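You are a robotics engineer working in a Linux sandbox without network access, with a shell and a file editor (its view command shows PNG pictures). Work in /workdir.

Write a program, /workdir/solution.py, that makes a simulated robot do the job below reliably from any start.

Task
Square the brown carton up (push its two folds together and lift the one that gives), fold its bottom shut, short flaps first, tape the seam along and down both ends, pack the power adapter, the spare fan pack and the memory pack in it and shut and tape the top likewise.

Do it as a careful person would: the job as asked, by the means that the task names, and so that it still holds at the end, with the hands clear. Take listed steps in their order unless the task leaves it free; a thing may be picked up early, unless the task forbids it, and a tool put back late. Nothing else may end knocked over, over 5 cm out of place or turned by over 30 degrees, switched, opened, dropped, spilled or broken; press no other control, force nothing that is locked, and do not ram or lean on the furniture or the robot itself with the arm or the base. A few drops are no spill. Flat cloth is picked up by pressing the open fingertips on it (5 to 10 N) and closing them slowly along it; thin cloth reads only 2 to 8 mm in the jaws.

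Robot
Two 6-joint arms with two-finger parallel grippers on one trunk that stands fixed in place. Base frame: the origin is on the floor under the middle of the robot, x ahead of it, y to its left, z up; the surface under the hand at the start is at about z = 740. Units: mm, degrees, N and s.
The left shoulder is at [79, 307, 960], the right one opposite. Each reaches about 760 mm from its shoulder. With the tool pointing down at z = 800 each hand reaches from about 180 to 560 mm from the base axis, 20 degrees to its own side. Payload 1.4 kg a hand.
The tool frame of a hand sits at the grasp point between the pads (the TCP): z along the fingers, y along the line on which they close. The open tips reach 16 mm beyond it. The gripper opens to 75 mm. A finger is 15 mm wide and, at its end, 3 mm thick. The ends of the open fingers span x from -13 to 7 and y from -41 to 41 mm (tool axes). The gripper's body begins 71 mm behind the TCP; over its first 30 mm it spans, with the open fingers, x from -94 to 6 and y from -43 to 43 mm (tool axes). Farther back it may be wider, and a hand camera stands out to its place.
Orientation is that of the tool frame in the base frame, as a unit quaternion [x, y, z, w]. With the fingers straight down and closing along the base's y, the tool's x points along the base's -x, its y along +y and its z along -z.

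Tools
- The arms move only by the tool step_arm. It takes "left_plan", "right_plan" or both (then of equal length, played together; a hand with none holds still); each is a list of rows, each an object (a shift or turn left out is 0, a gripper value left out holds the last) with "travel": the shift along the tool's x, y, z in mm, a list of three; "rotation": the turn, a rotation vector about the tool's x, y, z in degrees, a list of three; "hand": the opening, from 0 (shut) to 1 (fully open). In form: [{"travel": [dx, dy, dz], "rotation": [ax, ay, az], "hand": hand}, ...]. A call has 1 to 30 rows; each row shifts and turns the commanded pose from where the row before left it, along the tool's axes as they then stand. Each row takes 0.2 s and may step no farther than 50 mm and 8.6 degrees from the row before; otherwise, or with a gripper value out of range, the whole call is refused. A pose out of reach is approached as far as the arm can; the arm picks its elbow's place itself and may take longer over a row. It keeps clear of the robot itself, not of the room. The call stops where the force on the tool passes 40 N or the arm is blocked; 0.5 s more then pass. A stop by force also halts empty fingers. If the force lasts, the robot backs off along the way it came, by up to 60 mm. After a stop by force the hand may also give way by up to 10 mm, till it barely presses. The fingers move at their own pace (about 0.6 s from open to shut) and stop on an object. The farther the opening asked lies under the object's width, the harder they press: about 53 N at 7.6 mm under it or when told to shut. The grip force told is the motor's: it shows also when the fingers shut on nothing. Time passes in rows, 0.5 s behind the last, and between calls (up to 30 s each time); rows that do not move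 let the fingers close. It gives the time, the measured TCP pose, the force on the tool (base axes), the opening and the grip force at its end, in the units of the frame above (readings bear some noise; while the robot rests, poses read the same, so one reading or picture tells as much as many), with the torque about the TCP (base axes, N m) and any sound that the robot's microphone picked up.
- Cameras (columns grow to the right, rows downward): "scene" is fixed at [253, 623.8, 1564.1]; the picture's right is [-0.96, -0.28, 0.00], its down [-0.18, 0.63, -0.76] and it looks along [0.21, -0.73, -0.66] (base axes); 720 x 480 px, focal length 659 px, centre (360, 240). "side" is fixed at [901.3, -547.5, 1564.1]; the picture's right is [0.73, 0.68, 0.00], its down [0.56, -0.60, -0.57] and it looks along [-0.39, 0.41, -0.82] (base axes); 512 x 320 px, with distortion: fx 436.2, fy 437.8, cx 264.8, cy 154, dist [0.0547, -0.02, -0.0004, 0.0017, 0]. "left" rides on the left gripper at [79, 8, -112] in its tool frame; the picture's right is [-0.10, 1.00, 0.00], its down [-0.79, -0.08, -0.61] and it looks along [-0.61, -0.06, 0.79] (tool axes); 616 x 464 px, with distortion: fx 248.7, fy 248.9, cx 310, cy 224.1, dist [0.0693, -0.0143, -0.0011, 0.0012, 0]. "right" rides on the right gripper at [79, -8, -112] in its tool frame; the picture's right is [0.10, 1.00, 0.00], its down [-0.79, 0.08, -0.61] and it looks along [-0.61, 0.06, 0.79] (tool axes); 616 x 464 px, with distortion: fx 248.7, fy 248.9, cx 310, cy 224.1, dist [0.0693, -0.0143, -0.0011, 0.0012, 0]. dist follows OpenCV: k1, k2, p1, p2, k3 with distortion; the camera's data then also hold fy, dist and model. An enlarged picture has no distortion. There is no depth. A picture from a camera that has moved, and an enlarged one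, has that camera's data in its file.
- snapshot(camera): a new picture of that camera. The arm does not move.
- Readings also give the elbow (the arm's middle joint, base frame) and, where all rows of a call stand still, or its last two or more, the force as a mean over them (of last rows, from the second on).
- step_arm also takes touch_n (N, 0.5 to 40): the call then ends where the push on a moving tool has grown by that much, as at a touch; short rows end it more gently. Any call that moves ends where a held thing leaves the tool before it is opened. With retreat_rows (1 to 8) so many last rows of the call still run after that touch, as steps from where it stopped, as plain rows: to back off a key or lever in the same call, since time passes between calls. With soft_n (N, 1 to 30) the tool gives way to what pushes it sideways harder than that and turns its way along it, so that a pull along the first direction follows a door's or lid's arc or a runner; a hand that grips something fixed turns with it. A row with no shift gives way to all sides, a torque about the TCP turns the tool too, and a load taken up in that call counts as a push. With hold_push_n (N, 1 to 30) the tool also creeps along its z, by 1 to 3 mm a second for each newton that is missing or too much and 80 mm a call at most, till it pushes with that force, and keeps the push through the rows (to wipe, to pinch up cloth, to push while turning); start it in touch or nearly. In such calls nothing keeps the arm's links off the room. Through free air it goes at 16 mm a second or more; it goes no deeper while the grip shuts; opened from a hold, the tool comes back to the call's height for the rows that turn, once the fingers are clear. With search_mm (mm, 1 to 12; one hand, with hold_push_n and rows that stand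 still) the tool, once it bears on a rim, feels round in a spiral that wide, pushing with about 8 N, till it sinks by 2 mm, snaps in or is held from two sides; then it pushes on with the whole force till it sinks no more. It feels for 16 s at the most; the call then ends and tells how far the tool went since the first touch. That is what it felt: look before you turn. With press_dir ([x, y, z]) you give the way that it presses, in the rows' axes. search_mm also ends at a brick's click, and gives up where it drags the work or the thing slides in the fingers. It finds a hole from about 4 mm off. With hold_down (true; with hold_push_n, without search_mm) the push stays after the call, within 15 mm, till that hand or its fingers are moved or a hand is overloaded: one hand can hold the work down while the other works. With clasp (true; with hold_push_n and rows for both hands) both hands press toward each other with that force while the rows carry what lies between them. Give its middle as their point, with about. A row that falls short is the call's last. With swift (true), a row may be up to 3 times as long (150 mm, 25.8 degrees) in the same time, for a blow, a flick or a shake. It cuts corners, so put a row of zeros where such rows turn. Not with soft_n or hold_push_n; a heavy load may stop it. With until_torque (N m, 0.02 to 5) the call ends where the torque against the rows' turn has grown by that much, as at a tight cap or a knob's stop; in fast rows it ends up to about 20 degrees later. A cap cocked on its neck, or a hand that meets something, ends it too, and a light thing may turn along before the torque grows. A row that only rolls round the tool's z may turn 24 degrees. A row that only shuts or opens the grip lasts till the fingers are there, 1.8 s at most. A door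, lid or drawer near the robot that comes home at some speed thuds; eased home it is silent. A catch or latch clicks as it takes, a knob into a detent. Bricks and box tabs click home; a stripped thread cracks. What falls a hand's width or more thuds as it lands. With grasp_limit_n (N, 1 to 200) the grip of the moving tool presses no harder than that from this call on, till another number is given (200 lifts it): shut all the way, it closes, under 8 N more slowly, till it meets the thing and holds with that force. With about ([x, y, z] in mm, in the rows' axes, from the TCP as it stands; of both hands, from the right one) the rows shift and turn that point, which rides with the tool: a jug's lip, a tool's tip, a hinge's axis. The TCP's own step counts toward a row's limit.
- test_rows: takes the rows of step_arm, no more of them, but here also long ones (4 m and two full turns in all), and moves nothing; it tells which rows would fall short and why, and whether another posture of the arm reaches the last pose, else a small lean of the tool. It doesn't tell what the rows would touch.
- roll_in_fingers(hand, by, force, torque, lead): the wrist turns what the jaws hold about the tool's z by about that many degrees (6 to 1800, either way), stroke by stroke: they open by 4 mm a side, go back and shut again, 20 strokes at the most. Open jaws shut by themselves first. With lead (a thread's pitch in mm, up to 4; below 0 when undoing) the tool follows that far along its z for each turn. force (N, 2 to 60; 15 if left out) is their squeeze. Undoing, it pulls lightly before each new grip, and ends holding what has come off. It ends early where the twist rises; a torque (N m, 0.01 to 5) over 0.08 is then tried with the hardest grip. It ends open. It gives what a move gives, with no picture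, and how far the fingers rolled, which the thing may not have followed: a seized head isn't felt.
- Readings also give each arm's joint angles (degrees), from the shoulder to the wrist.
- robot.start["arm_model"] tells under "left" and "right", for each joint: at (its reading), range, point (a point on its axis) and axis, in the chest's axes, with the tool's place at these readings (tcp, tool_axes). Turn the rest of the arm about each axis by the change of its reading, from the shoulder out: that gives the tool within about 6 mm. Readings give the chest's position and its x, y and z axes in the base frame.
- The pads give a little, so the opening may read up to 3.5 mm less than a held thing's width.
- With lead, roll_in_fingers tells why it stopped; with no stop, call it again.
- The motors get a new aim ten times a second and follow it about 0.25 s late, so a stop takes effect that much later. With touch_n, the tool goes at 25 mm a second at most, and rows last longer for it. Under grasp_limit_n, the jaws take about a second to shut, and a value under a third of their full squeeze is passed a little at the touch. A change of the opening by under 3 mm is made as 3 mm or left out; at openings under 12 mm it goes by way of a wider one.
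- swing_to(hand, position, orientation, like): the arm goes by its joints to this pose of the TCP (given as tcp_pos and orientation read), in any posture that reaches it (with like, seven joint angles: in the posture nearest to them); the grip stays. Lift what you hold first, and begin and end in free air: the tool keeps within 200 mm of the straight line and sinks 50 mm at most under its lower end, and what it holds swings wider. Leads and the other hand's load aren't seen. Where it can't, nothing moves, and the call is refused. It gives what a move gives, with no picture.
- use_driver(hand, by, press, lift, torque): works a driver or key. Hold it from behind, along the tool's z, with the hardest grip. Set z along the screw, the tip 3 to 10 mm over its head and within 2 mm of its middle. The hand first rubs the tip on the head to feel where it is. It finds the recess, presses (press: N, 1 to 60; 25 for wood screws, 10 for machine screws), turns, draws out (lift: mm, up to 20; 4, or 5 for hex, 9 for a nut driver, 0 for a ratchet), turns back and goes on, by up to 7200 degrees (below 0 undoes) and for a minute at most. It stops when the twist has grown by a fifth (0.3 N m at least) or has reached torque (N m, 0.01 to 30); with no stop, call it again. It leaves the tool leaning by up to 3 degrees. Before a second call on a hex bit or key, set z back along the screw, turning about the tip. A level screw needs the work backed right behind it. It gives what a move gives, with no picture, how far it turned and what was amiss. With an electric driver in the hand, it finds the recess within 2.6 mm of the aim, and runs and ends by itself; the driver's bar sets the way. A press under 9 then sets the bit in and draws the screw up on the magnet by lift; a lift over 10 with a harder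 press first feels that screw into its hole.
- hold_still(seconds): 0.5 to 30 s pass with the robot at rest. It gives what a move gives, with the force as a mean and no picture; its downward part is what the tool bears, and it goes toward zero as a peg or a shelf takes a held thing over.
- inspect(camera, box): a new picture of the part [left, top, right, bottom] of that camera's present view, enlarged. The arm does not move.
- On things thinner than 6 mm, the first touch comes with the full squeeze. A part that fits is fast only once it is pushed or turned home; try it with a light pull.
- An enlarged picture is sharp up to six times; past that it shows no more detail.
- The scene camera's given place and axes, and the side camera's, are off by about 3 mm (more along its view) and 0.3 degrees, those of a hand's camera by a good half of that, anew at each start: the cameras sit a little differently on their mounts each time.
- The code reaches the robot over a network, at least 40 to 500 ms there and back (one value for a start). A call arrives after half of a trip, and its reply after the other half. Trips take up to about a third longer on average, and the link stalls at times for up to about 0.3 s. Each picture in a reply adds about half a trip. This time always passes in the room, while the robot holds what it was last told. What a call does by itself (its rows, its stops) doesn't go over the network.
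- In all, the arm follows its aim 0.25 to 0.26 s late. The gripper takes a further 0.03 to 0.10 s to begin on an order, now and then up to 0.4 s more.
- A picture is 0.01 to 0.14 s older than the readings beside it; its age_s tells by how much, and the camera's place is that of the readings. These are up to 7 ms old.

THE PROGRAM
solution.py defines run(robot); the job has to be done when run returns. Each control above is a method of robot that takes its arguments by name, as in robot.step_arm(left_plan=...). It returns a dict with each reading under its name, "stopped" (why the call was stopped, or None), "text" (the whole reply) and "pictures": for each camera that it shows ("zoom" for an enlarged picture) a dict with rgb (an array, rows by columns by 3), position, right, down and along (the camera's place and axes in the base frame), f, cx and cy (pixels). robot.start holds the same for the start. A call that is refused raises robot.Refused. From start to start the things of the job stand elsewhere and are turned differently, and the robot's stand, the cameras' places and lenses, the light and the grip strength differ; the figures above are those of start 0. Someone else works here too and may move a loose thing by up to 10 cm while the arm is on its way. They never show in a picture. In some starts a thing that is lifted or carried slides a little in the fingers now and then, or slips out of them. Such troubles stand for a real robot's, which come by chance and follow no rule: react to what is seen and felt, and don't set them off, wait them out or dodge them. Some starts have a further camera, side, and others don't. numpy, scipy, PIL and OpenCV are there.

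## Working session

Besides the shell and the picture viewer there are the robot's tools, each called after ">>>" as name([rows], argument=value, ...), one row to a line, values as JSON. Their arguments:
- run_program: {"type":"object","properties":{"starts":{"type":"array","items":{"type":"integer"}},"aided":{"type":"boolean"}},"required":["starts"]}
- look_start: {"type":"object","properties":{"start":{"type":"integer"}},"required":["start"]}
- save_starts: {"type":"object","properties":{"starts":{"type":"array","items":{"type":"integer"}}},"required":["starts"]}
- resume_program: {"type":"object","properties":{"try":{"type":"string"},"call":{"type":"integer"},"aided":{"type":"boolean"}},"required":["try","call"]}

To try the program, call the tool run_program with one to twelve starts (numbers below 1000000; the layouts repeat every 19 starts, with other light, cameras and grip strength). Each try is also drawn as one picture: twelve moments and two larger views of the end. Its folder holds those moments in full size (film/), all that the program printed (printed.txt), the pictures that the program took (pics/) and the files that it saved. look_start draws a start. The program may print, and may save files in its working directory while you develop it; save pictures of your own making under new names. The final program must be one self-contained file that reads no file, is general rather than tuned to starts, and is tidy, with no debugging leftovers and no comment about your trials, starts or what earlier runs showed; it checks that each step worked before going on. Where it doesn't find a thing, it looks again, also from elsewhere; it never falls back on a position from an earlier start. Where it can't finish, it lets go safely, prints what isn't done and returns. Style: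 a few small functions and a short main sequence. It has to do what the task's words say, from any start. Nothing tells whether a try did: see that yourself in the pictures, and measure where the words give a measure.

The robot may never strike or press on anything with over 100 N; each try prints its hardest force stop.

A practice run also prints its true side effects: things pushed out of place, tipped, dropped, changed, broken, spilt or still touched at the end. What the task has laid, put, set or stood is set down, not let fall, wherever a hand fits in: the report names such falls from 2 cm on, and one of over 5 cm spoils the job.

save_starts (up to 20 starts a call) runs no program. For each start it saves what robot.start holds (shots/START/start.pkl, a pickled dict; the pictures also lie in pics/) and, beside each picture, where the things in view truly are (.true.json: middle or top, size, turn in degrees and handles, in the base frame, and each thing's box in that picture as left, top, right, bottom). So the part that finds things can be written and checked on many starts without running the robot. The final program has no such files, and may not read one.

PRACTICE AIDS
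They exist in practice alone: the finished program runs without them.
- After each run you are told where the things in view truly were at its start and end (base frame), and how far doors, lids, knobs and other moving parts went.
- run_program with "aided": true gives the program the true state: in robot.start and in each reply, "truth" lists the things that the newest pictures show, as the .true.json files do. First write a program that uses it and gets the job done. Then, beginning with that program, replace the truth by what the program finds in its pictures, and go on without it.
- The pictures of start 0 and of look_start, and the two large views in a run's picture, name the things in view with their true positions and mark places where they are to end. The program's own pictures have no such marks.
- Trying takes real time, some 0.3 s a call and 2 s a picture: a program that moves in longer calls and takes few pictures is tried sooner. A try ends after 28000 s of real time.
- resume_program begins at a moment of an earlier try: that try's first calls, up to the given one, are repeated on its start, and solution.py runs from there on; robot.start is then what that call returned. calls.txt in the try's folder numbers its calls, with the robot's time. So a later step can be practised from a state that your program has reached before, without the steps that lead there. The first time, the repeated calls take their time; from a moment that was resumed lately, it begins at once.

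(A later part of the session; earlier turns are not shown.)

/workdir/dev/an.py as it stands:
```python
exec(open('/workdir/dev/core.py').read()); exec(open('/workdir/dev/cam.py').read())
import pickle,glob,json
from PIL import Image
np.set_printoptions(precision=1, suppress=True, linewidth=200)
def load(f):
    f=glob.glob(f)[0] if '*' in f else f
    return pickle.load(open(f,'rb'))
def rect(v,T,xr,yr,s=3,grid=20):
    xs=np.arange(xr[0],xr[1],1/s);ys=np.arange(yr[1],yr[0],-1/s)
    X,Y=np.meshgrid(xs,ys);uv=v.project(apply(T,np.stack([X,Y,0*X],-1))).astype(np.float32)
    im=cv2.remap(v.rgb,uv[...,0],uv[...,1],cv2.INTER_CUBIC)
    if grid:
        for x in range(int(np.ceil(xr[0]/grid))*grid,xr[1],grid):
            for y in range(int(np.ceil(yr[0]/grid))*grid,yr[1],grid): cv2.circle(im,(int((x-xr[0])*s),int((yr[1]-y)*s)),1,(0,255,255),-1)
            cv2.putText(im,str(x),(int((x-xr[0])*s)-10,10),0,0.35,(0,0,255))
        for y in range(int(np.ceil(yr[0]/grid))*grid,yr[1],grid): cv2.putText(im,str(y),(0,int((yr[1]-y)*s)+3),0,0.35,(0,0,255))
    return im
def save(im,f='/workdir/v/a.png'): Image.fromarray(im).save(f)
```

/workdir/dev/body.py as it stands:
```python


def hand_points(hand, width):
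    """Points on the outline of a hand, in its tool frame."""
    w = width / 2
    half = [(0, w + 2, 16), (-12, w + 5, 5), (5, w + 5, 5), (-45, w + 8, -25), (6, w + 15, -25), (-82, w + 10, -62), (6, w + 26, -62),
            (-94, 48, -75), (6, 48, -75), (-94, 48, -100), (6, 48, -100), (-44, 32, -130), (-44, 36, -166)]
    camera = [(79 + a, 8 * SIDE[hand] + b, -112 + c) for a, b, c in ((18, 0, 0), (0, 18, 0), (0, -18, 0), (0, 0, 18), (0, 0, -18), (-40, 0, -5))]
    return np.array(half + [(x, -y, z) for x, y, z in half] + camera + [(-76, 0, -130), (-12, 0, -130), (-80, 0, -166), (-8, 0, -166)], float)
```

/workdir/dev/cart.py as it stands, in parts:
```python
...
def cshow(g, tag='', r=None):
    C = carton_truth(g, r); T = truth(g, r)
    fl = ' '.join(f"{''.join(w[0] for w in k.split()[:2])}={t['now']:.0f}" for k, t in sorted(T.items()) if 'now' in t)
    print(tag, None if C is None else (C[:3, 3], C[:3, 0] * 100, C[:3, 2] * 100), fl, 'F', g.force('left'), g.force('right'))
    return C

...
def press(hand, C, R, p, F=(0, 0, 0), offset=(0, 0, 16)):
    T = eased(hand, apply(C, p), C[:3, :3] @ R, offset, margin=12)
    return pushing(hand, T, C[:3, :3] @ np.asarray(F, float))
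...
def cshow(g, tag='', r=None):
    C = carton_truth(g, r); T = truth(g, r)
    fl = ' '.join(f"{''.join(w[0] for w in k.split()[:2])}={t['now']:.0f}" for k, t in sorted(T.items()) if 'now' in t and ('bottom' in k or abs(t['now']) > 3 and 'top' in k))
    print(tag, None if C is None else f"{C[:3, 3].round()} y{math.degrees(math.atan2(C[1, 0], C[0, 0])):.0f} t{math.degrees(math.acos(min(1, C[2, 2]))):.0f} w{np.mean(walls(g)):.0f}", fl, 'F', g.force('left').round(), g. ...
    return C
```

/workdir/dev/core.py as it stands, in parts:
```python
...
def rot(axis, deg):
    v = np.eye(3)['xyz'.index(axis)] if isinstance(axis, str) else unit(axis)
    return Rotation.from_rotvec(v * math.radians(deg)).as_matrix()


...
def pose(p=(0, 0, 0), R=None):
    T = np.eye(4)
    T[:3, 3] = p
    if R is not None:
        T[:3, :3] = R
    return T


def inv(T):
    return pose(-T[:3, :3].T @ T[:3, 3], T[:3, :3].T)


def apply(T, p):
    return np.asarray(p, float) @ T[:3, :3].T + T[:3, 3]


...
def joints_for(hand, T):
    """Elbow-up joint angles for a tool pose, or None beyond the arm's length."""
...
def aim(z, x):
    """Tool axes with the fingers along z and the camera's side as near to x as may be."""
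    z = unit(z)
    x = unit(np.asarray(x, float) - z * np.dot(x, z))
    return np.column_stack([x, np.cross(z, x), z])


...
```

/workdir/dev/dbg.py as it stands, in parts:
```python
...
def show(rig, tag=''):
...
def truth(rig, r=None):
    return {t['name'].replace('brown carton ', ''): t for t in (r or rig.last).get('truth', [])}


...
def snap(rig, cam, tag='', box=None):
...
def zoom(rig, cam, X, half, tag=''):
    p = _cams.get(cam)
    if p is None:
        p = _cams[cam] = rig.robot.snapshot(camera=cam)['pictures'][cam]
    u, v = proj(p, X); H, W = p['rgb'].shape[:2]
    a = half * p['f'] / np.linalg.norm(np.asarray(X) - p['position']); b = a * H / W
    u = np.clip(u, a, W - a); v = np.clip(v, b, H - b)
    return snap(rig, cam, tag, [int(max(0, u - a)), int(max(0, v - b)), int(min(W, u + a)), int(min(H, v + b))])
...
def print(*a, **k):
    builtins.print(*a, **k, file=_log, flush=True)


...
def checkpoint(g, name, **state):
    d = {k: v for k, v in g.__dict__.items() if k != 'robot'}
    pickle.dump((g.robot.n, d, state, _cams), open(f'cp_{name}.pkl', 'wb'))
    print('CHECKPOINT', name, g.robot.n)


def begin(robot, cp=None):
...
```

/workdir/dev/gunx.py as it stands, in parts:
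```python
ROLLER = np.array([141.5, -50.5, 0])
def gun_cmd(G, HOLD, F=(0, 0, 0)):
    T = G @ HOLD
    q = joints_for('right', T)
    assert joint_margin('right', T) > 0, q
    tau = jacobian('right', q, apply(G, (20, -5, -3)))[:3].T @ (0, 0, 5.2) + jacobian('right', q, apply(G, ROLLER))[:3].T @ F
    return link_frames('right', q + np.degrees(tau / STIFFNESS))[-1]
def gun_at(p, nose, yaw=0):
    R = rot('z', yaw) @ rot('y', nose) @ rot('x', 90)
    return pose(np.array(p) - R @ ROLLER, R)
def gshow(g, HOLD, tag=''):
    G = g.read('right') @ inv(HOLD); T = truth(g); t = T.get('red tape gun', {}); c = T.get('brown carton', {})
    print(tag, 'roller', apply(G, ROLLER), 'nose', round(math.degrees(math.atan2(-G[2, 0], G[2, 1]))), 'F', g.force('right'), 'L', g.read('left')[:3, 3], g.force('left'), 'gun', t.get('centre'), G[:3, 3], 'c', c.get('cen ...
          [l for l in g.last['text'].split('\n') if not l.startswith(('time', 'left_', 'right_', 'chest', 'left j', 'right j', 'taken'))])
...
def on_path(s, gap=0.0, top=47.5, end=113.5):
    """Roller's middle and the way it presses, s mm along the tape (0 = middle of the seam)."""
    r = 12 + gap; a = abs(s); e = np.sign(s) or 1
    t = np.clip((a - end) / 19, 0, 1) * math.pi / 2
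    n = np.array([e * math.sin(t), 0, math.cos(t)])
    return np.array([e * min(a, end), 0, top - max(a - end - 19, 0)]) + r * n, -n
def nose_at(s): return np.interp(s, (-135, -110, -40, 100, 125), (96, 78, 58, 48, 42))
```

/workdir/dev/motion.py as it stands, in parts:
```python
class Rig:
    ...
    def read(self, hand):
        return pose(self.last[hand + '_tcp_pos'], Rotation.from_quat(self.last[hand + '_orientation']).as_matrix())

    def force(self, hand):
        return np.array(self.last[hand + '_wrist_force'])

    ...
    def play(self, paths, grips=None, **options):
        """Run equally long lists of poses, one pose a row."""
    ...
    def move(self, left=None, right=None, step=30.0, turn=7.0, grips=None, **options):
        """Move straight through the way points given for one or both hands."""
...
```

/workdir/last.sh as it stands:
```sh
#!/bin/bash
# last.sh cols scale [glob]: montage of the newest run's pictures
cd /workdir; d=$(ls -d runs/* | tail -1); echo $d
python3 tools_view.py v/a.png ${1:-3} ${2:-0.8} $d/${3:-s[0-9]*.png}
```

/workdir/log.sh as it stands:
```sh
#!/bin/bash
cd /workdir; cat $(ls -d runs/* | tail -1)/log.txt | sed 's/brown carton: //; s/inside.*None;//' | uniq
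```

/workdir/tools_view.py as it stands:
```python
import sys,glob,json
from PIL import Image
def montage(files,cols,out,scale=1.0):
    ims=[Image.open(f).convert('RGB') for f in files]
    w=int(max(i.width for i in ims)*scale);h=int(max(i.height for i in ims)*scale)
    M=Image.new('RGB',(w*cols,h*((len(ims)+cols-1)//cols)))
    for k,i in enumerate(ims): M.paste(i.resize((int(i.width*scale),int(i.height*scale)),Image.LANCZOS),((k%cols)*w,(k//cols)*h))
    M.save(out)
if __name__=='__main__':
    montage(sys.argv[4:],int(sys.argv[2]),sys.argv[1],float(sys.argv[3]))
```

>>> resume_program(try="037_start15", call=107, aided=true)

```text
start 15: the program ran to its end; ended at 296 s after 17 calls; force stops 0; side effects: parcel front bottom is still touched; pk gun is still touched; picture: runs/040_start15/film.png
truly, at the start (base frame, mm): brown carton middle [375.0, -129.0, 750.0], turned -90.0 degrees; power adapter middle [526.0, 106.0, 763.0], turned -71.0 degrees; brown carton inside top [335.0, -129.0, 826.0], turned -90.0 degrees; spare fan pack middle [302.0, 67.0, 761.0], turned -155.0 degrees; memory pack middle [420.0, 240.0, 757.0], turned -104.0 degrees; brown carton back wall middle [375.0, -279.0, 759.0], turned to 178.0 degrees (shut 90.0, open 0.0); grey work board middle [405.0, -204.0, 744.0], turned -90.0 degrees; brown carton back bottom flap middle [292.0, -279.0, 759.0], turned to 0.0 degrees (shut 90.0, open 0.0); brown carton right wall middle [375.0, -314.0, 752.0], turned to 2.0 degrees (shut 90.0, open 0.0); brown carton back top flap middle [459.0, -278.0, 759.0], turned to 0.0 degrees (shut 90.0, open 0.0); brown carton right bottom flap middle [296.0, -314.0, 752.0], turned to -0.0 degrees (shut 90.0, open 0.0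); brown carton left wall middle [375.0, -94.0, 756.0], turned to 2.0 degrees (shut 90.0, open 0.0); brown carton front bottom flap middle [291.0, -129.0, 750.0], turned to 0.0 degrees (shut 90.0, open 0.0); brown carton right top flap middle [455.0, -313.0, 752.0], turned to -0.0 degrees (shut 90.0, open 0.0); brown carton front top flap middle [459.0, -128.0, 750.0], turned to 0.0 degrees (shut 90.0, open 0.0); brown carton left bottom flap middle [295.0, -94.0, 756.0], turned to 0.0 degrees (shut 90.0, open 0.0)
truly, at the end (base frame, mm): brown carton middle [341.0, -192.0, 869.0], turned -52.0 degrees; power adapter middle [526.0, 106.0, 763.0], turned -71.0 degrees; brown carton inside top [402.0, -145.0, 909.0], turned -52.0 degrees; spare fan pack middle [300.0, 85.0, 761.0], turned -158.0 degrees; memory pack middle [420.0, 241.0, 757.0], turned -103.0 degrees; brown carton left bottom flap middle [357.0, -88.0, 911.0], turned to 90.5 degrees (shut 90.0, open 0.0); brown carton front bottom flap middle [371.0, -169.0, 924.0], turned to 75.9 degrees (shut 90.0, open 0.0); brown carton back bottom flap middle [445.0, -114.0, 945.0], turned to 38.2 degrees (shut 90.0, open 0.0); red tape gun middle [539.0, -335.0, 1033.0], turned 124.0 degrees; brown carton left wall middle [334.0, -58.0, 869.0], turned to 88.8 degrees (shut 90.0, open 0.0); brown carton back wall middle [464.0, -99.0, 869.0], turned to 91.2 degrees (shut 90.0, open 0.0); brown carton right bottom flap middle [449.0, -203.0, 912.0], turned to 88.5 degrees (shut 90.0, open 0.0); brown carton left top flap middle [334.0, -58.0, 790.0], turned to 1.0 degrees (shut 90.0, open 0.0); brown carton right wall middle [472.0, -234.0, 869.0], turned to 88.8 degrees (shut 90.0, open 0.0); brown carton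 front top flap middle [342.0, -192.0, 786.0], turned to 0.6 degrees (shut 90.0, open 0.0); brown carton back top flap middle [464.0, -100.0, 786.0], turned to 1.0 degrees (shut 90.0, open 0.0)
truly, parts that move: brown carton back wall turns from 90 (shut) to 0 (open) degrees: 178 at the start, 90.6 to 178 on the way, 91.2 at the end; brown carton back bottom flap turns from 90 (shut) to 0 (open) degrees: 0 at the start, 0 to 40 on the way, 38.2 at the end; brown carton right wall turns from 90 (shut) to 0 (open) degrees: 2 at the start, 2 to 89.4 on the way, 88.8 at the end; brown carton back top flap turns from 90 (shut) to 0 (open) degrees: 0 at the start, -0.8 to 1 on the way, 1 at the end; brown carton right bottom flap turns from 90 (shut) to 0 (open) degrees: -0 at the start, -0 to 88.5 on the way, 88.5 at the end; brown carton left wall turns from 90 (shut) to 0 (open) degrees: 2 at the start, 2 to 89.4 on the way, 88.8 at the end; brown carton front bottom flap turns from 90 (shut) to 0 (open) degrees: 0 at the start, 0 to 75.9 on the way, 75.9 at the end; brown carton right top flap turns from 90 (shut) to 0 (open) degrees: -0 at the start, -0 to -0 on the way, -0 at the end
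```

```bash
cd /workdir; ./log.sh; ./last.sh 2 1.0
```

```text
 [ 401. -148.  869.] y128 t0 w89 bb=40 fb=52 lb=90 rb=87 F [0. 1. 0.] [0. 0. 0.]
21.8
[-31.9  31.5  94.5  53.9  90.  -73.9] [-53.1  31.3 100.5  49.8  72.1  84.6]
 t=270.7 | l [ 361.7  -35.5 1025.7] err [ 2.2 -2.1  0.6] [ 0.1 -0.  -0.2] F [ 0.6 -1.  -0.1] w 0.0 | r [ 358.8 -539.3  783.7] err [-0.1  0.5  3.5] [-0.2  0.   0.5] F [-1.2 -0.1  0. ] w 54.7 
21.8
 roller [ 512.3 -284.1  916. ] nose 95 F [-2.   1.3 -6. ] L [ 361.5  -35.7 1025.5] [ 0.1 -1.5 -0.7] gun [549.0, -335.0, 1056.0] [ 549.3 -335.  1052.5] c [340.0, -194.0, 869.0] -52.0 []
CHECKPOINT gun 120
[ 52.6  14.7 122.1 -34.4  90.7   0.2]
stopped stopped in row 30 (left hand): the arm was blocked (hand on something outside); the commanded pose is now the measured one
 [ 402. -146.  869.] y128 t0 w89 bb=38 fb=76 lb=90 rb=88 F [-0.  0.  2.] [-0. -1. -3.]
 roller [ 490.5 -281.6  898.4] nose 99 F [-0.4 -0.6 -3.1] L [ 372.3 -114.9  935.7] [-0.1  0.5  1.5] gun [539.0, -335.0, 1033.0] [ 538.4 -335.7 1030.1] c [341.0, -192.0, 869.0] -52.0 ['stops so far: 1', 'stopped in row 30 (left hand): the arm was blocked (hand on something outside); the commanded pose is now the measured one']
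CHECKPOINT ready 123
runs/040_start15
```

View /workdir/v/a.png

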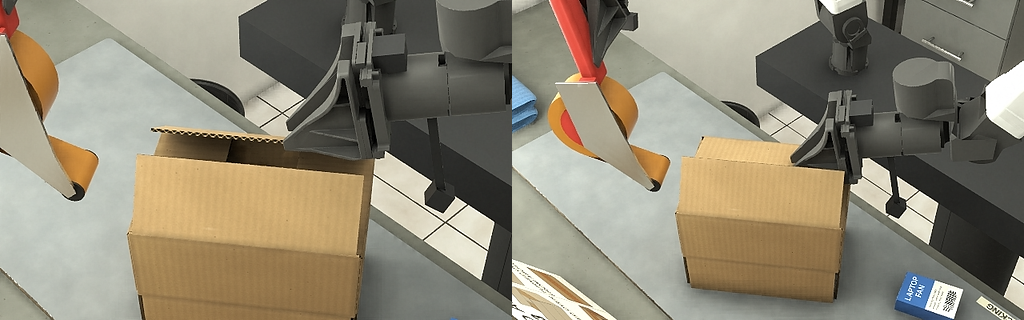

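```bash
cd /workdir/dev; cat > e23.py <<'EOF'
def run(robot):
    try: go(robot)
    except SystemExit: print('ABORT')
def go(robot):
    g, s = begin(robot, ('040', 'gun')); H = s['H']
    C = cshow(g)
    RL = aim((-1, 0, -0.3), (0, 0, -1)); O = (6, 0, 16)
    g.move(left=[press('left', C, RL, (60, 0, 150), offset=O), press('left', C, RL, (25, -12, 105), offset=O)], grips={'left': 50})
    g.move(left=[press('left', C, RL, (25, -10, 70), (0, 0, -4), O), press('left', C, RL, (25, -4, 47.5), (0, 0, -6), O)], step=8); C = cshow(g); show(g)
    d = g.cmd['left'][:3, :3].T @ (0, 0, -1)
    g.play({'left': [g.cmd['left']] * 15}, hold_push_n=12, press_dir=d.tolist(), hold_down=True); C = cshow(g); show(g)
    gshow(g, H)
    checkpoint(g, 'ready', H=H)
    zoom(g, 'side', C[:3, 3] + (0, 0, 80), 200); snap(g, 'left')
EOF
./mk.sh core.py motion.py dbg.py body.py cart.py gunx.py plan.py e23.py; python3 dry.py 040 gun
```

```text
dry ok
```

>>> resume_program(try="040_start15", call=120, aided=true)

```text
start 15: the program ran to its end; ended at 297 s after 5 calls; force stops 0; side effects: parcel front bottom is still touched; pk gun is still touched; parcel back bottom is still touched; picture: runs/041_start15/film.png
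truly, at the start (base frame, mm): brown carton middle [375.0, -129.0, 750.0], turned -90.0 degrees; power adapter middle [526.0, 106.0, 763.0], turned -71.0 degrees; brown carton inside top [335.0, -129.0, 826.0], turned -90.0 degrees; spare fan pack middle [302.0, 67.0, 761.0], turned -155.0 degrees; memory pack middle [420.0, 240.0, 757.0], turned -104.0 degrees; brown carton back wall middle [375.0, -279.0, 759.0], turned to 178.0 degrees (shut 90.0, open 0.0); grey work board middle [405.0, -204.0, 744.0], turned -90.0 degrees; brown carton back bottom flap middle [292.0, -279.0, 759.0], turned to 0.0 degrees (shut 90.0, open 0.0); brown carton right wall middle [375.0, -314.0, 752.0], turned to 2.0 degrees (shut 90.0, open 0.0); brown carton back top flap middle [459.0, -278.0, 759.0], turned to 0.0 degrees (shut 90.0, open 0.0); brown carton right bottom flap middle [296.0, -314.0, 752.0], turned to -0.0 degrees (shut 90.0, open 0.0); brown carton left wall middle [375.0, -94.0, 756.0], turned to 2.0 degrees (shut 90.0, open 0.0); brown carton front bottom flap middle [291.0, -129.0, 750.0], turned to 0.0 degrees (shut 90.0, open 0.0); brown carton right top flap middle [455.0, -313.0, 752.0], turned to -0.0 degrees (shut 90.0, open 0.0); brown carton front top flap middle [459.0, -128.0, 750.0], turned to 0.0 degrees (shut 90.0, open 0.0); brown carton left bottom flap middle [295.0, -94.0, 756.0], turned to 0.0 degrees (shut 90.0, open 0.0)
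truly, at the end (base frame, mm): brown carton middle [341.0, -197.0, 869.0], turned -52.0 degrees; power adapter middle [526.0, 106.0, 763.0], turned -71.0 degrees; brown carton inside top [401.0, -150.0, 909.0], turned -52.0 degrees; spare fan pack middle [300.0, 85.0, 761.0], turned -158.0 degrees; memory pack middle [420.0, 241.0, 757.0], turned -103.0 degrees; brown carton back bottom flap middle [436.0, -124.0, 933.0], turned to 62.8 degrees (shut 90.0, open 0.0); brown carton front bottom flap middle [369.0, -175.0, 930.0], turned to 67.5 degrees (shut 90.0, open 0.0); brown carton left bottom flap middle [356.0, -92.0, 911.0], turned to 90.4 degrees (shut 90.0, open 0.0); red tape gun middle [539.0, -335.0, 1033.0], turned 124.0 degrees; brown carton right bottom flap middle [447.0, -208.0, 912.0], turned to 88.1 degrees (shut 90.0, open 0.0); brown carton back wall middle [462.0, -103.0, 869.0], turned to 90.5 degrees (shut 90.0, open 0.0); brown carton left wall middle [333.0, -62.0, 869.0], turned to 89.5 degrees (shut 90.0, open 0.0); brown carton right wall middle [471.0, -238.0, 869.0], turned to 89.5 degrees (shut 90.0, open 0.0); brown carton back top flap middle [463.0, -103.0, 786.0], turned to -0.3 degrees (shut 90.0, open 0.0); brown carton left top flap middle [333.0, -63.0, 790.0], turned to 1.0 degrees (shut 90.0, open 0.0); brown carton front top flap middle [342.0, -197.0, 786.0], turned to 1.3 degrees (shut 90.0, open 0.0)
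truly, parts that move: brown carton back wall turns from 90 (shut) to 0 (open) degrees: 178 at the start, 90.5 to 178 on the way, 90.5 at the end; brown carton back bottom flap turns from 90 (shut) to 0 (open) degrees: 0 at the start, 0 to 70 on the way, 62.8 at the end; brown carton right wall turns from 90 (shut) to 0 (open) degrees: 2 at the start, 2 to 89.5 on the way, 89.5 at the end; brown carton back top flap turns from 90 (shut) to 0 (open) degrees: 0 at the start, -0.8 to 0 on the way, -0.3 at the end; brown carton right bottom flap turns from 90 (shut) to 0 (open) degrees: -0 at the start, -0 to 88.6 on the way, 88.1 at the end; brown carton left wall turns from 90 (shut) to 0 (open) degrees: 2 at the start, 2 to 89.5 on the way, 89.5 at the end; brown carton front bottom flap turns from 90 (shut) to 0 (open) degrees: 0 at the start, 0 to 73.8 on the way, 67.5 at the end; brown carton right top flap turns from 90 (shut) to 0 (open) degrees: -0 at the start, -0 to -0 on the way, -0 at the end
```

```bash
cd /workdir; ./log.sh; ./last.sh 2 1.0
```

```text
 [ 401. -148.  869.] y128 t0 w89 bb=39 fb=51 lb=90 rb=86 F [ 0. -2. -1.] [-2.  1. -6.]
 [ 401. -148.  869.] y128 t0 w90 bb=70 fb=74 lb=90 rb=89 F [-1.  2.  6.] [-1.  0. -4.]
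 t=292.2 | l [ 385.5 -114.8  937.3] err [ 23.2 -23.9  69.7] [-10.1  -8.7   0.6] F [-1.2  2.   6.4] w 49.8 | r [ 539.4 -326.5 1109. ] err [ -5.3  -0.5 -27.3] [ 1.3  6.  -1.8] F [-0.8  0.5 -4.4] w 21.8 
stopped stopped in row 15 (left hand): the arm was blocked (hand on something outside); the commanded pose is now the measured one
 [ 402. -150.  869.] y128 t0 w90 bb=63 fb=68 lb=90 rb=88 F [0. 0. 1.] [-0.  0. -3.]
 t=296.4 | l [ 394.6 -124.3  945.2] err [0. 0. 0.] [0. 0. 0.] F [0.1 0.1 0.9] w 49.8 | r [ 534.2 -328.  1086.9] err [0. 0. 0.] [0. 0. 0.] F [-0.2  0.3 -2.7] w 21.8 ['stops so far: 1', 'stopped in row 15 (left hand): the arm was blocked (hand on something outside); the commanded pose is now the measured one']
 roller [ 490.5 -281.8  898.1] nose 99 F [-0.2  0.3 -2.7] L [ 394.6 -124.3  945.2] [0.1 0.1 0.9] gun [539.0, -335.0, 1033.0] [ 538.4 -335.8 1029.9] c [341.0, -197.0, 869.0] -52.0 ['stops so far: 1', 'stopped in row 15 (left hand): the arm was blocked (hand on something outside); the commanded pose is now the measured one']
CHECKPOINT ready 123
runs/041_start15
```

View /workdir/v/a.png

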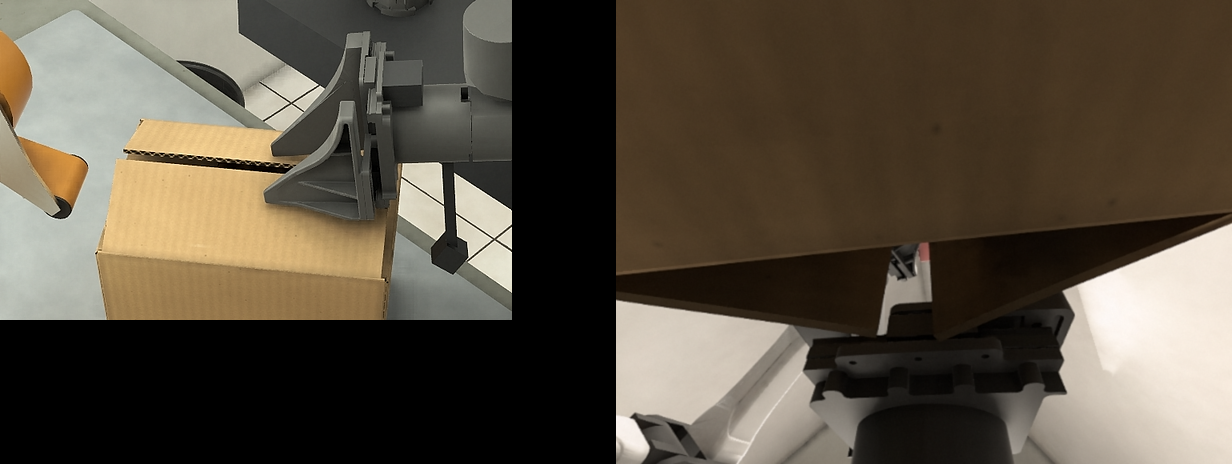

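```bash
cd /workdir/dev; cat > e24.py <<'EOF'
def run(robot):
    try: go(robot)
    except SystemExit: print('ABORT')
def tape(g, C, H, s, F=5, gap=0, nose=None, pull=0):
    p, d = on_path(s, gap)
    t = np.array([-d[2], 0, d[0]])
    return gun_cmd(C @ gun_at(p, nose or nose_at(s), 180), H, C[:3, :3] @ (F * d + pull * t))
def tshow(g, C, H, tag):
    G = inv(C) @ g.read('right') @ inv(H)
    cshow(g, f'{tag} roller {apply(G, ROLLER)} nose {math.degrees(math.atan2(-G[2, 0], G[2, 1])):.0f} Fc {C[:3, :3].T @ g.force("right")}')
    x = [l for l in g.last['text'].split('\n') if not l.startswith(('time', 'left_', 'right_', 'chest', 'left j', 'right j', 'taken', 'stops so'))]
    if x: print('     ', x)
def go(robot):
    g, s = begin(robot, ('041', 'ready')); H = s['H']
    C = cshow(g)
    RL = aim((-1, 0, -1.2), (0, 0, -1)); O = (0, 0, 16)
    g.move(left=[press('left', C, RL, (45, -6, 66), (0, 0, -6), O)], right=tape(g, C, H, -175, 0, 25), grips={'left': 42}, step=8, turn=3); cshow(g)
    g.move(left=[press('left', C, RL, (60, -4, 47.5), (0, 0, -17), O)], step=6); C = cshow(g)
    checkpoint(g, 'held', H=H, C=C)
    for s, F, gap in ((-175, 0, 10), (-175, 5, 0), (-150, 5, 0), (-130, 5, 0), (-113, 8, 0), (-80, 10, 0), (-40, 10, 0)):
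        g.move(right=tape(g, C, H, s, F, gap), step=5, turn=3); tshow(g, C, H, s)
        if s in (-130, -40) or F == 5 and s == -175: zoom(g, 'scene', apply(C, (-100, 0, 50)), 160); zoom(g, 'side', apply(C, (-100, 0, 50)), 160)
    checkpoint(g, 'mid', H=H, C=C)
    print(list(truth(g)))
EOF
./mk.sh core.py motion.py dbg.py body.py cart.py gunx.py plan.py e24.py; python3 dry.py 041 ready
```

```text
dry ok
```

>>> resume_program(try="041_start15", call=123, aided=true)

```text
start 15: the program ran to its end; ended at 327 s after 15 calls; force stops 0; side effects: parcel back bottom is still touched; parcel front bottom is still touched; pk gun is still touched; picture: runs/042_start15/film.png
truly, at the start (base frame, mm): brown carton middle [375.0, -129.0, 750.0], turned -90.0 degrees; power adapter middle [526.0, 106.0, 763.0], turned -71.0 degrees; brown carton inside top [335.0, -129.0, 826.0], turned -90.0 degrees; spare fan pack middle [302.0, 67.0, 761.0], turned -155.0 degrees; memory pack middle [420.0, 240.0, 757.0], turned -104.0 degrees; brown carton back wall middle [375.0, -279.0, 759.0], turned to 178.0 degrees (shut 90.0, open 0.0); grey work board middle [405.0, -204.0, 744.0], turned -90.0 degrees; brown carton back bottom flap middle [292.0, -279.0, 759.0], turned to 0.0 degrees (shut 90.0, open 0.0); brown carton right wall middle [375.0, -314.0, 752.0], turned to 2.0 degrees (shut 90.0, open 0.0); brown carton back top flap middle [459.0, -278.0, 759.0], turned to 0.0 degrees (shut 90.0, open 0.0); brown carton right bottom flap middle [296.0, -314.0, 752.0], turned to -0.0 degrees (shut 90.0, open 0.0); brown carton left wall middle [375.0, -94.0, 756.0], turned to 2.0 degrees (shut 90.0, open 0.0); brown carton front bottom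 flap middle [291.0, -129.0, 750.0], turned to 0.0 degrees (shut 90.0, open 0.0); brown carton right top flap middle [455.0, -313.0, 752.0], turned to -0.0 degrees (shut 90.0, open 0.0); brown carton front top flap middle [459.0, -128.0, 750.0], turned to 0.0 degrees (shut 90.0, open 0.0); brown carton left bottom flap middle [295.0, -94.0, 756.0], turned to 0.0 degrees (shut 90.0, open 0.0)
truly, at the end (base frame, mm): brown carton middle [298.0, -152.0, 869.0], turned -55.0 degrees; power adapter middle [526.0, 106.0, 763.0], turned -71.0 degrees; brown carton inside top [361.0, -108.0, 909.0], turned -55.0 degrees; spare fan pack middle [300.0, 85.0, 761.0], turned -158.0 degrees; memory pack middle [420.0, 242.0, 757.0], turned -103.0 degrees; brown carton back bottom flap middle [390.0, -79.0, 928.0], turned to 71.0 degrees (shut 90.0, open 0.0); brown carton front bottom flap middle [329.0, -130.0, 922.0], turned to 79.0 degrees (shut 90.0, open 0.0); brown carton right bottom flap middle [400.0, -166.0, 912.0], turned to 89.4 degrees (shut 90.0, open 0.0); red tape gun middle [402.0, -205.0, 1031.0], turned -67.0 degrees; brown carton left bottom flap middle [318.0, -44.0, 911.0], turned to 90.3 degrees (shut 90.0, open 0.0); brown carton back wall middle [420.0, -58.0, 869.0], turned to 87.6 degrees (shut 90.0, open 0.0); brown carton right wall middle [423.0, -196.0, 869.0], turned to 92.4 degrees (shut 90.0, open 0.0); brown carton left wall middle [294.0, -14.0, 869.0], turned to 92.4 degrees (shut 90.0, open 0.0); brown carton back top flap middle [420.0, -58.0, 786.0], turned to -0.6 degrees (shut 90.0, open 0.0); brown carton front top flap middle [299.0, -151.0, 786.0], turned to 2.4 degrees (shut 90.0, open 0.0); brown carton right top flap middle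 [423.0, -196.0, 790.0], turned to -0.0 degrees (shut 90.0, open 0.0)
truly, parts that move: brown carton back wall turns from 90 (shut) to 0 (open) degrees: 178 at the start, 87.6 to 178 on the way, 87.6 at the end; brown carton back bottom flap turns from 90 (shut) to 0 (open) degrees: 0 at the start, 0 to 75.4 on the way, 71 at the end; brown carton right wall turns from 90 (shut) to 0 (open) degrees: 2 at the start, 2 to 92.4 on the way, 92.4 at the end; brown carton back top flap turns from 90 (shut) to 0 (open) degrees: 0 at the start, -0.7 to 0.2 on the way, -0.6 at the end; brown carton right bottom flap turns from 90 (shut) to 0 (open) degrees: -0 at the start, -0 to 89.4 on the way, 89.4 at the end; brown carton left wall turns from 90 (shut) to 0 (open) degrees: 2 at the start, 2 to 92.4 on the way, 92.4 at the end; brown carton front bottom flap turns from 90 (shut) to 0 (open) degrees: 0 at the start, 0 to 79.1 on the way, 79 at the end; brown carton right top flap turns from 90 (shut) to 0 (open) degrees: -0 at the start, -0 to -0 on the way, -0 at the end
```

```bash
cd /workdir; ./log.sh; ./last.sh 2 1.0
```

```text
 [ 402. -150.  869.] y128 t0 w90 bb=63 fb=68 lb=90 rb=88 F [0. 0. 1.] [-0.  0. -3.]
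 [ 401. -151.  869.] y128 t0 w90 bb=75 fb=79 lb=90 rb=89 F [-1.  1.  6.] [-1.  1. -4.]
stopped stopped in row 17 (left hand): the arm was blocked (hand on something outside); the commanded pose is now the measured one
 [ 401. -151.  869.] y128 t0 w90 bb=75 fb=79 lb=90 rb=89 F [1. 0. 4.] [-1. -0. -3.]
CHECKPOINT held 125
-175 roller [-152.1  -15.2   25.4] nose 92 Fc [-3.3 -1.4 -3.3] [ 401. -151.  869.] y128 t0 w90 bb=75 fb=79 lb=90 rb=89 F [-0.  0.  3.] [ 3. -2. -3.]
-175 roller [-109.4  -10.2   22.1] nose 97 Fc [-5.7 -0.8 -2.2] [ 394. -140.  869.] y131 t0 w90 bb=74 fb=78 lb=90 rb=89 F [0. 0. 3.] [ 4. -4. -2.]
-150 roller [-108.    -8.    42.9] nose 97 Fc [-2.4  0.1 -4.2] [ 394. -139.  869.] y131 t0 w90 bb=74 fb=78 lb=90 rb=89 F [-1.  2.  4.] [ 1. -2. -4.]
-130 roller [-98.4  -2.8  54.9] nose 95 Fc [-4.2 -3.2 -5.3] [ 392. -137.  871.] y131 t1 w90 bb=73 fb=77 lb=90 rb=89 F [0. 1. 4.] [ 5. -1. -5.]
-113 roller [-110.3   24.4   26.1] nose 81 Fc [-2.6 -0.7 -3.9] [ 391. -139.  869.] y130 t0 w89 bb=72 fb=76 lb=90 rb=89 F [-1.  0.  3.] [ 2. -2. -4.]
-80 roller [-95.9  47.7  14.2] nose 69 Fc [-4.7  0.5 -3.3] [ 379. -134.  869.] y126 t0 w91 bb=70 fb=78 lb=90 rb=89 F [0. 0. 3.] [ 2. -4. -3.]
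['right hand out of reach, approached as far as the arm can: row 16 (row 16: the arm would meet the other arm; short by 4.0 mm and 1.0 degrees)']
-40 roller [-69.2  52.8  13. ] nose 59 Fc [-12.9  -0.2  -0.6] [ 359. -105.  869.] y125 t0 w92 bb=71 fb=79 lb=90 rb=89 F [0. 0. 4.] [  8. -10.  -1.]
      ['right hand out of reach, approached as far as the arm can: row 16 (row 16: the arm would meet the other arm; short by 4.0 mm and 1.0 degrees)', 'the left forearm leant on something, up to 15 N']
CHECKPOINT mid 138
['brown carton', 'power adapter', 'inside', 'spare fan pack', 'memory pack', 'back bottom flap', 'front bottom flap', 'right bottom flap', 'red tape gun', 'left bottom flap', 'back wall', 'right wall', 'left wall', 'back top flap', 'front top flap', 'right top flap']
runs/042_start15
```

View /workdir/v/a.png

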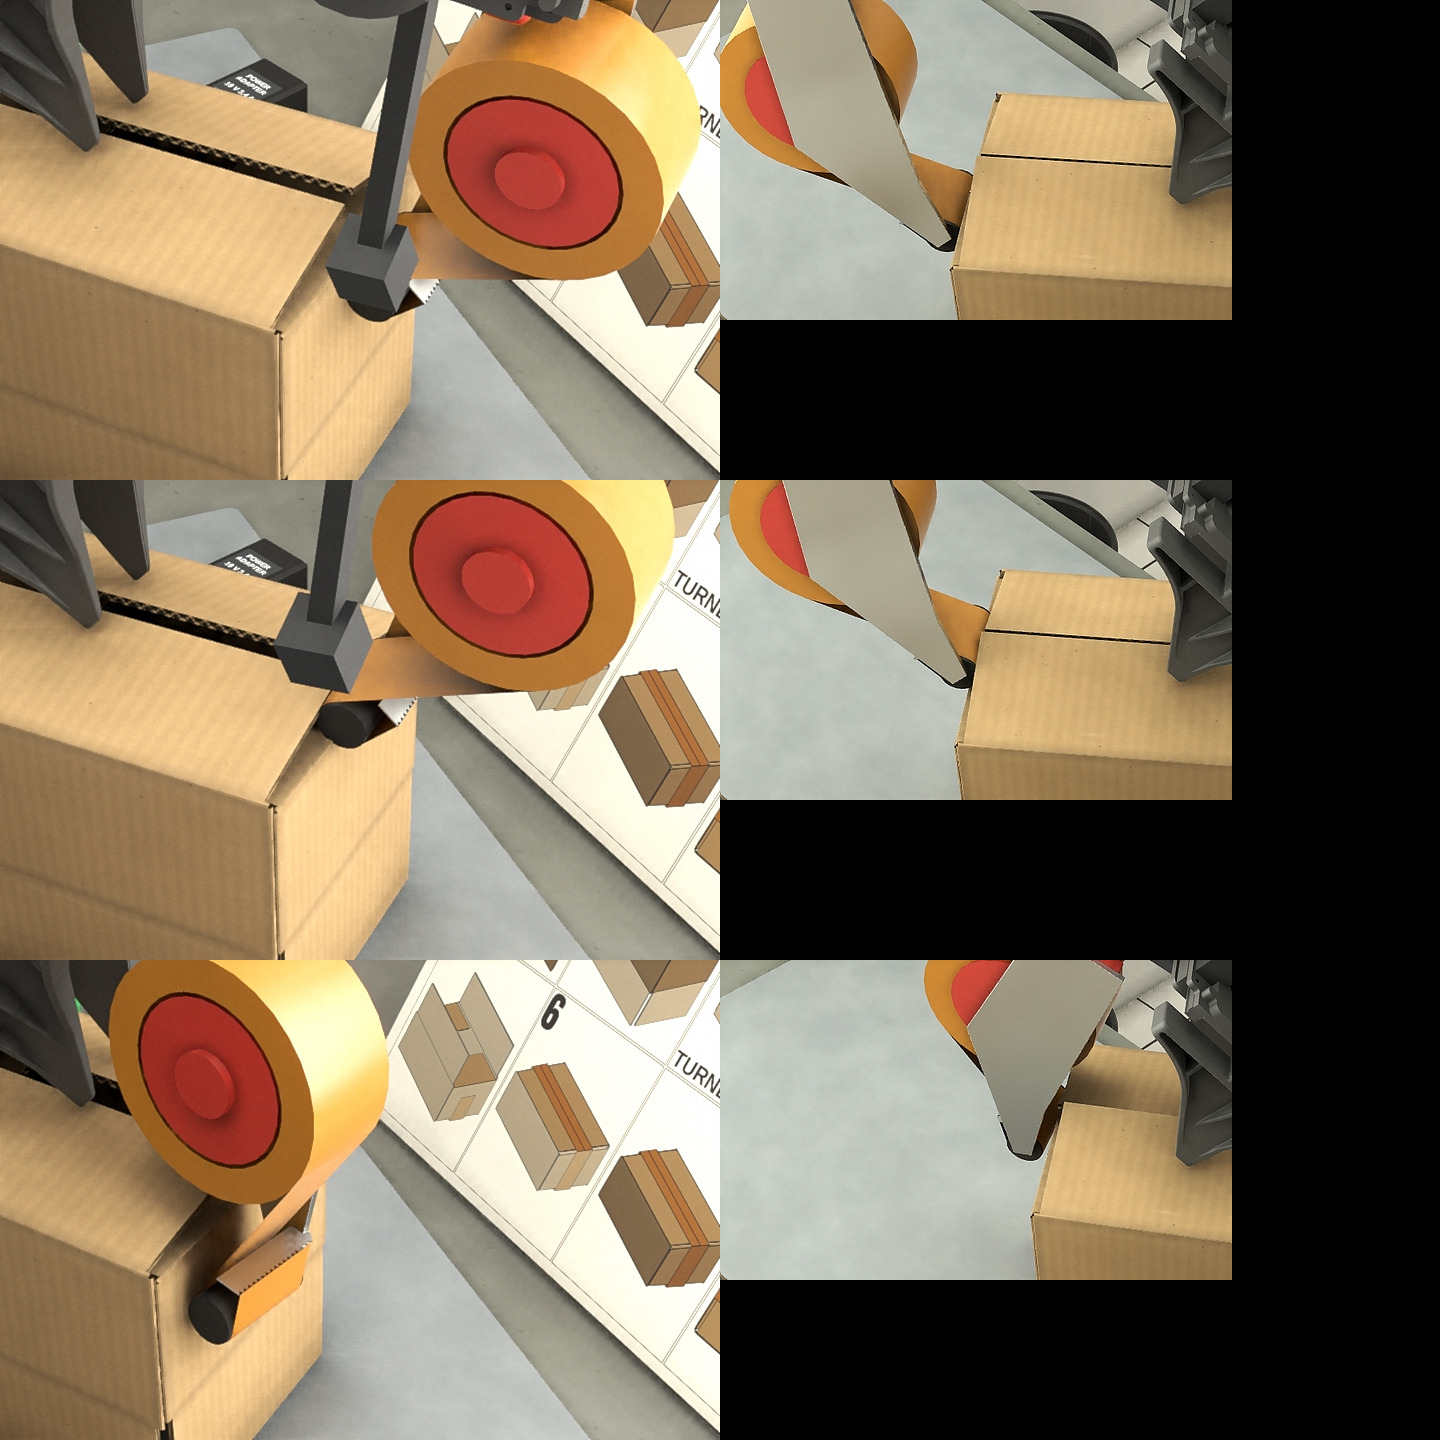

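```bash
cd /workdir/dev; cat > t.py <<'EOF'
exec(open('an.py').read()); exec(open('plan.py').read()); exec(open('cart.py').read()); exec(open('gunx.py').read())
C=pose((401,-148,869),rot('z',128))
for tag,RL,p,F,O in (('a',aim((-1,0,-0.8),(0,0,-1)),(62,0,47),17,(0,0,16)),('c',aim((-1,0,-0.22),(0,0,-1)),(25,0,47.5),17,(6,0,16)),('d',aim((-1,0,-0.3),(0,0,-1)),(25,0,47.5),6,(6,0,16)),('e',aim((-1,0,-1.2),(0,0,-1)),(60,0,47.5),17,(0,0,16)),('v',aim((-1,0,-4),(1,0,0)),(60,0,47.5),17,(0,0,16))):
    A=press('left',C,RL,p,(0,0,0),O);B=press('left',C,RL,p,(0,0,-F),O)
    print(tag,B[:3,3]-A[:3,3],np.linalg.norm(B[:3,3]-A[:3,3]).round(),joints_for('left',B)-joints_for('left',A),joints_for('left',A))
EOF
python3 t.py; tail -22 /workdir/runs/042*/calls.txt | cut -c1-220; grep -l blocked /workdir/runs/*/log.txt /workdir/runs/*/printed.txt
```

```text
a [ -60.3   79.5 -103. ] 143.0 [ 0.   5.8  4.9 16.5 -0.1 -0. ] [ 53.1  17.1 110.5   1.1  90.8   0.7]
c [ -63.7   84.5 -154. ] 187.0 [ 0.   6.3  5.  23.1 -0.1  0. ] [ 53.1  23.2 126.8 -47.6  91.1   0.2]
d [-18.3  24.2 -59.2] 67.0 [ 0.   2.2  1.8  7.9 -0.   0. ] [ 53.1  21.8 123.5 -38.5  91.    0.3]
e [-50.   65.8 -85.4] 119.0 [ 0.   5.8  4.5 12.4 -0.1  0. ] [53.  24.1 93.3 22.8 90.6  0.7]
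v [-19.4  29.1 -63.2] 72.0 [ 0.   5.9  3.5  3.5  0.9 -0.2] [51.7 48.  47.3 66.7 86.9  0.5]
117 272.4 s step_arm
118 275.5 s step_arm
119 282.4 s step_arm
120 286.2 s step_arm
121 288.3 s step_arm
122 292.2 s step_arm
123 296.4 s step_arm
124 300.4 s step_arm
125 305.0 s step_arm
126 307.3 s step_arm
127 310.5 s step_arm
128 310.7 s inspect
129 311.1 s inspect
130 313.2 s step_arm
131 314.9 s step_arm
132 315.1 s inspect
133 315.5 s inspect
134 317.8 s step_arm
135 321.9 s step_arm
136 325.8 s step_arm
137 325.9 s inspect
138 326.4 s inspect
/workdir/runs/009_start4/log.txt
/workdir/runs/039_start15/log.txt
/workdir/runs/040_start15/log.txt
/workdir/runs/041_start15/log.txt
/workdir/runs/042_start15/log.txt
```

```bash
cd /workdir/dev; grep -h -B1 -A1 blocked /workdir/runs/009*/log.txt | cut -c1-250; cat > e25.py <<'EOF'
def run(robot):
    try: go(robot)
    except SystemExit: print('ABORT')
def go(robot):
    g, s = begin(robot, ('042', 'held')); H = s['H']
    C = cshow(g)
    RL = aim((-1, 0, -1.2), (0, 0, -1)); O = (0, 0, 16)
    P = lambda F: press('left', C, RL, (60, -4, 47.5), (0, 0, -F), O)
    def do(tag, *Fs, **k):
        t = g.last['time']; a = g.read('left')[:3, 3]; c = g.cmd['left'][:3, 3]
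        ok = g.move(left=[P(F) for F in Fs], **k)
        cshow(g, f'{tag} {Fs} {ok} dt {g.last["time"] - t:.1f} moved {np.linalg.norm(g.read("left")[:3, 3] - a):.0f} cmd {np.linalg.norm(P(Fs[-1])[:3, 3] - c):.0f} lag {np.linalg.norm(P(Fs[-1])[:3, 3] - g.read("left")[:3, 3]):.0f}')
        return ok
    for F in (4, 7, 10, 13, 16, 19):
        if not do('inc', F, step=8): break
    do('reset', 3)
    do('fast', 17, step=48)
    do('reset', 3)
    do('over', 19, 17, step=15)
    do('reset', 3)
    do('still', 17, 17, 17, 17, step=15)
    do('reset', 3)
    d = g.read('left')[:3, :3].T @ (0, 0, -1)
    for k in range(2):
        g.play({'left': [g.cmd['left']] * 10}, hold_push_n=15, press_dir=d.tolist(), hold_down=True); cshow(g); show(g)
EOF
./mk.sh core.py motion.py dbg.py body.py cart.py gunx.py plan.py e25.py; python3 dry.py 042 held
```

```text
30 [425.8   7.2 769.1] F[ 0.5 18.5 12.7] | [ 429.  -314.7  772. ] F[ -3.2 -26.4   2.2] walls [2. 2. 2.] [429.0, -100.0, 750.0] -91.0 0
stopped stopped in row 2 (right hand): the arm was blocked (hand on something outside); the commanded pose is now the measured one
34 [426.9  13.5 769.5] F[-0.2  0.  -0.2] | [ 428.6 -324.7  769.5] F[ 1.3 -1.6  3.4] walls [2. 2. 2.] [430.0, -100.0, 750.0] -90.0 0
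dry ok
```

>>> resume_program(try="042_start15", call=125, aided=true)

```text
start 15: the program ran to its end; ended at 329 s after 12 calls; force stops 0; side effects: parcel back bottom is still touched; parcel front bottom is still touched; pk gun is still touched; picture: runs/043_start15/film.png
truly, at the start (base frame, mm): brown carton middle [375.0, -129.0, 750.0], turned -90.0 degrees; power adapter middle [526.0, 106.0, 763.0], turned -71.0 degrees; brown carton inside top [335.0, -129.0, 826.0], turned -90.0 degrees; spare fan pack middle [302.0, 67.0, 761.0], turned -155.0 degrees; memory pack middle [420.0, 240.0, 757.0], turned -104.0 degrees; brown carton back wall middle [375.0, -279.0, 759.0], turned to 178.0 degrees (shut 90.0, open 0.0); grey work board middle [405.0, -204.0, 744.0], turned -90.0 degrees; brown carton back bottom flap middle [292.0, -279.0, 759.0], turned to 0.0 degrees (shut 90.0, open 0.0); brown carton right wall middle [375.0, -314.0, 752.0], turned to 2.0 degrees (shut 90.0, open 0.0); brown carton back top flap middle [459.0, -278.0, 759.0], turned to 0.0 degrees (shut 90.0, open 0.0); brown carton right bottom flap middle [296.0, -314.0, 752.0], turned to -0.0 degrees (shut 90.0, open 0.0); brown carton left wall middle [375.0, -94.0, 756.0], turned to 2.0 degrees (shut 90.0, open 0.0); brown carton front bottom flap middle [291.0, -129.0, 750.0], turned to 0.0 degrees (shut 90.0, open 0.0); brown carton right top flap middle [455.0, -313.0, 752.0], turned to -0.0 degrees (shut 90.0, open 0.0); brown carton front top flap middle [459.0, -128.0, 750.0], turned to 0.0 degrees (shut 90.0, open 0.0); brown carton left bottom flap middle [295.0, -94.0, 756.0], turned to 0.0 degrees (shut 90.0, open 0.0)
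truly, at the end (base frame, mm): brown carton middle [341.0, -200.0, 869.0], turned -53.0 degrees; power adapter middle [526.0, 106.0, 763.0], turned -71.0 degrees; brown carton inside top [402.0, -154.0, 909.0], turned -53.0 degrees; spare fan pack middle [300.0, 85.0, 761.0], turned -158.0 degrees; memory pack middle [420.0, 242.0, 757.0], turned -103.0 degrees; brown carton left bottom flap middle [358.0, -96.0, 911.0], turned to 90.4 degrees (shut 90.0, open 0.0); brown carton front bottom flap middle [370.0, -178.0, 926.0], turned to 73.0 degrees (shut 90.0, open 0.0); brown carton back bottom flap middle [436.0, -131.0, 927.0], turned to 72.5 degrees (shut 90.0, open 0.0); red tape gun middle [500.0, -341.0, 925.0], turned 166.0 degrees; brown carton left wall middle [335.0, -66.0, 869.0], turned to 89.3 degrees (shut 90.0, open 0.0); brown carton right bottom flap middle [448.0, -213.0, 912.0], turned to 88.8 degrees (shut 90.0, open 0.0); brown carton back wall middle [465.0, -109.0, 869.0], turned to 90.7 degrees (shut 90.0, open 0.0); brown carton right wall middle [471.0, -244.0, 869.0], turned to 89.3 degrees (shut 90.0, open 0.0); brown carton left top flap middle [336.0, -66.0, 790.0], turned to 1.0 degrees (shut 90.0, open 0.0); brown carton front top flap middle [342.0, -200.0, 786.0], turned to 1.2 degrees (shut 90.0, open 0.0); brown carton back top flap middle [465.0, -109.0, 786.0], turned to -0.0 degrees (shut 90.0, open 0.0)
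truly, parts that move: brown carton back wall turns from 90 (shut) to 0 (open) degrees: 178 at the start, 90.1 to 178 on the way, 90.7 at the end; brown carton back bottom flap turns from 90 (shut) to 0 (open) degrees: 0 at the start, 0 to 89.6 on the way, 72.5 at the end; brown carton right wall turns from 90 (shut) to 0 (open) degrees: 2 at the start, 2 to 89.9 on the way, 89.3 at the end; brown carton back top flap turns from 90 (shut) to 0 (open) degrees: 0 at the start, -0.7 to 0 on the way, -0 at the end; brown carton right bottom flap turns from 90 (shut) to 0 (open) degrees: -0 at the start, -0 to 90 on the way, 88.8 at the end; brown carton left wall turns from 90 (shut) to 0 (open) degrees: 2 at the start, 2 to 89.9 on the way, 89.3 at the end; brown carton front bottom flap turns from 90 (shut) to 0 (open) degrees: 0 at the start, 0 to 90.3 on the way, 73 at the end; brown carton right top flap turns from 90 (shut) to 0 (open) degrees: -0 at the start, -0 to -0 on the way, -0 at the end
```

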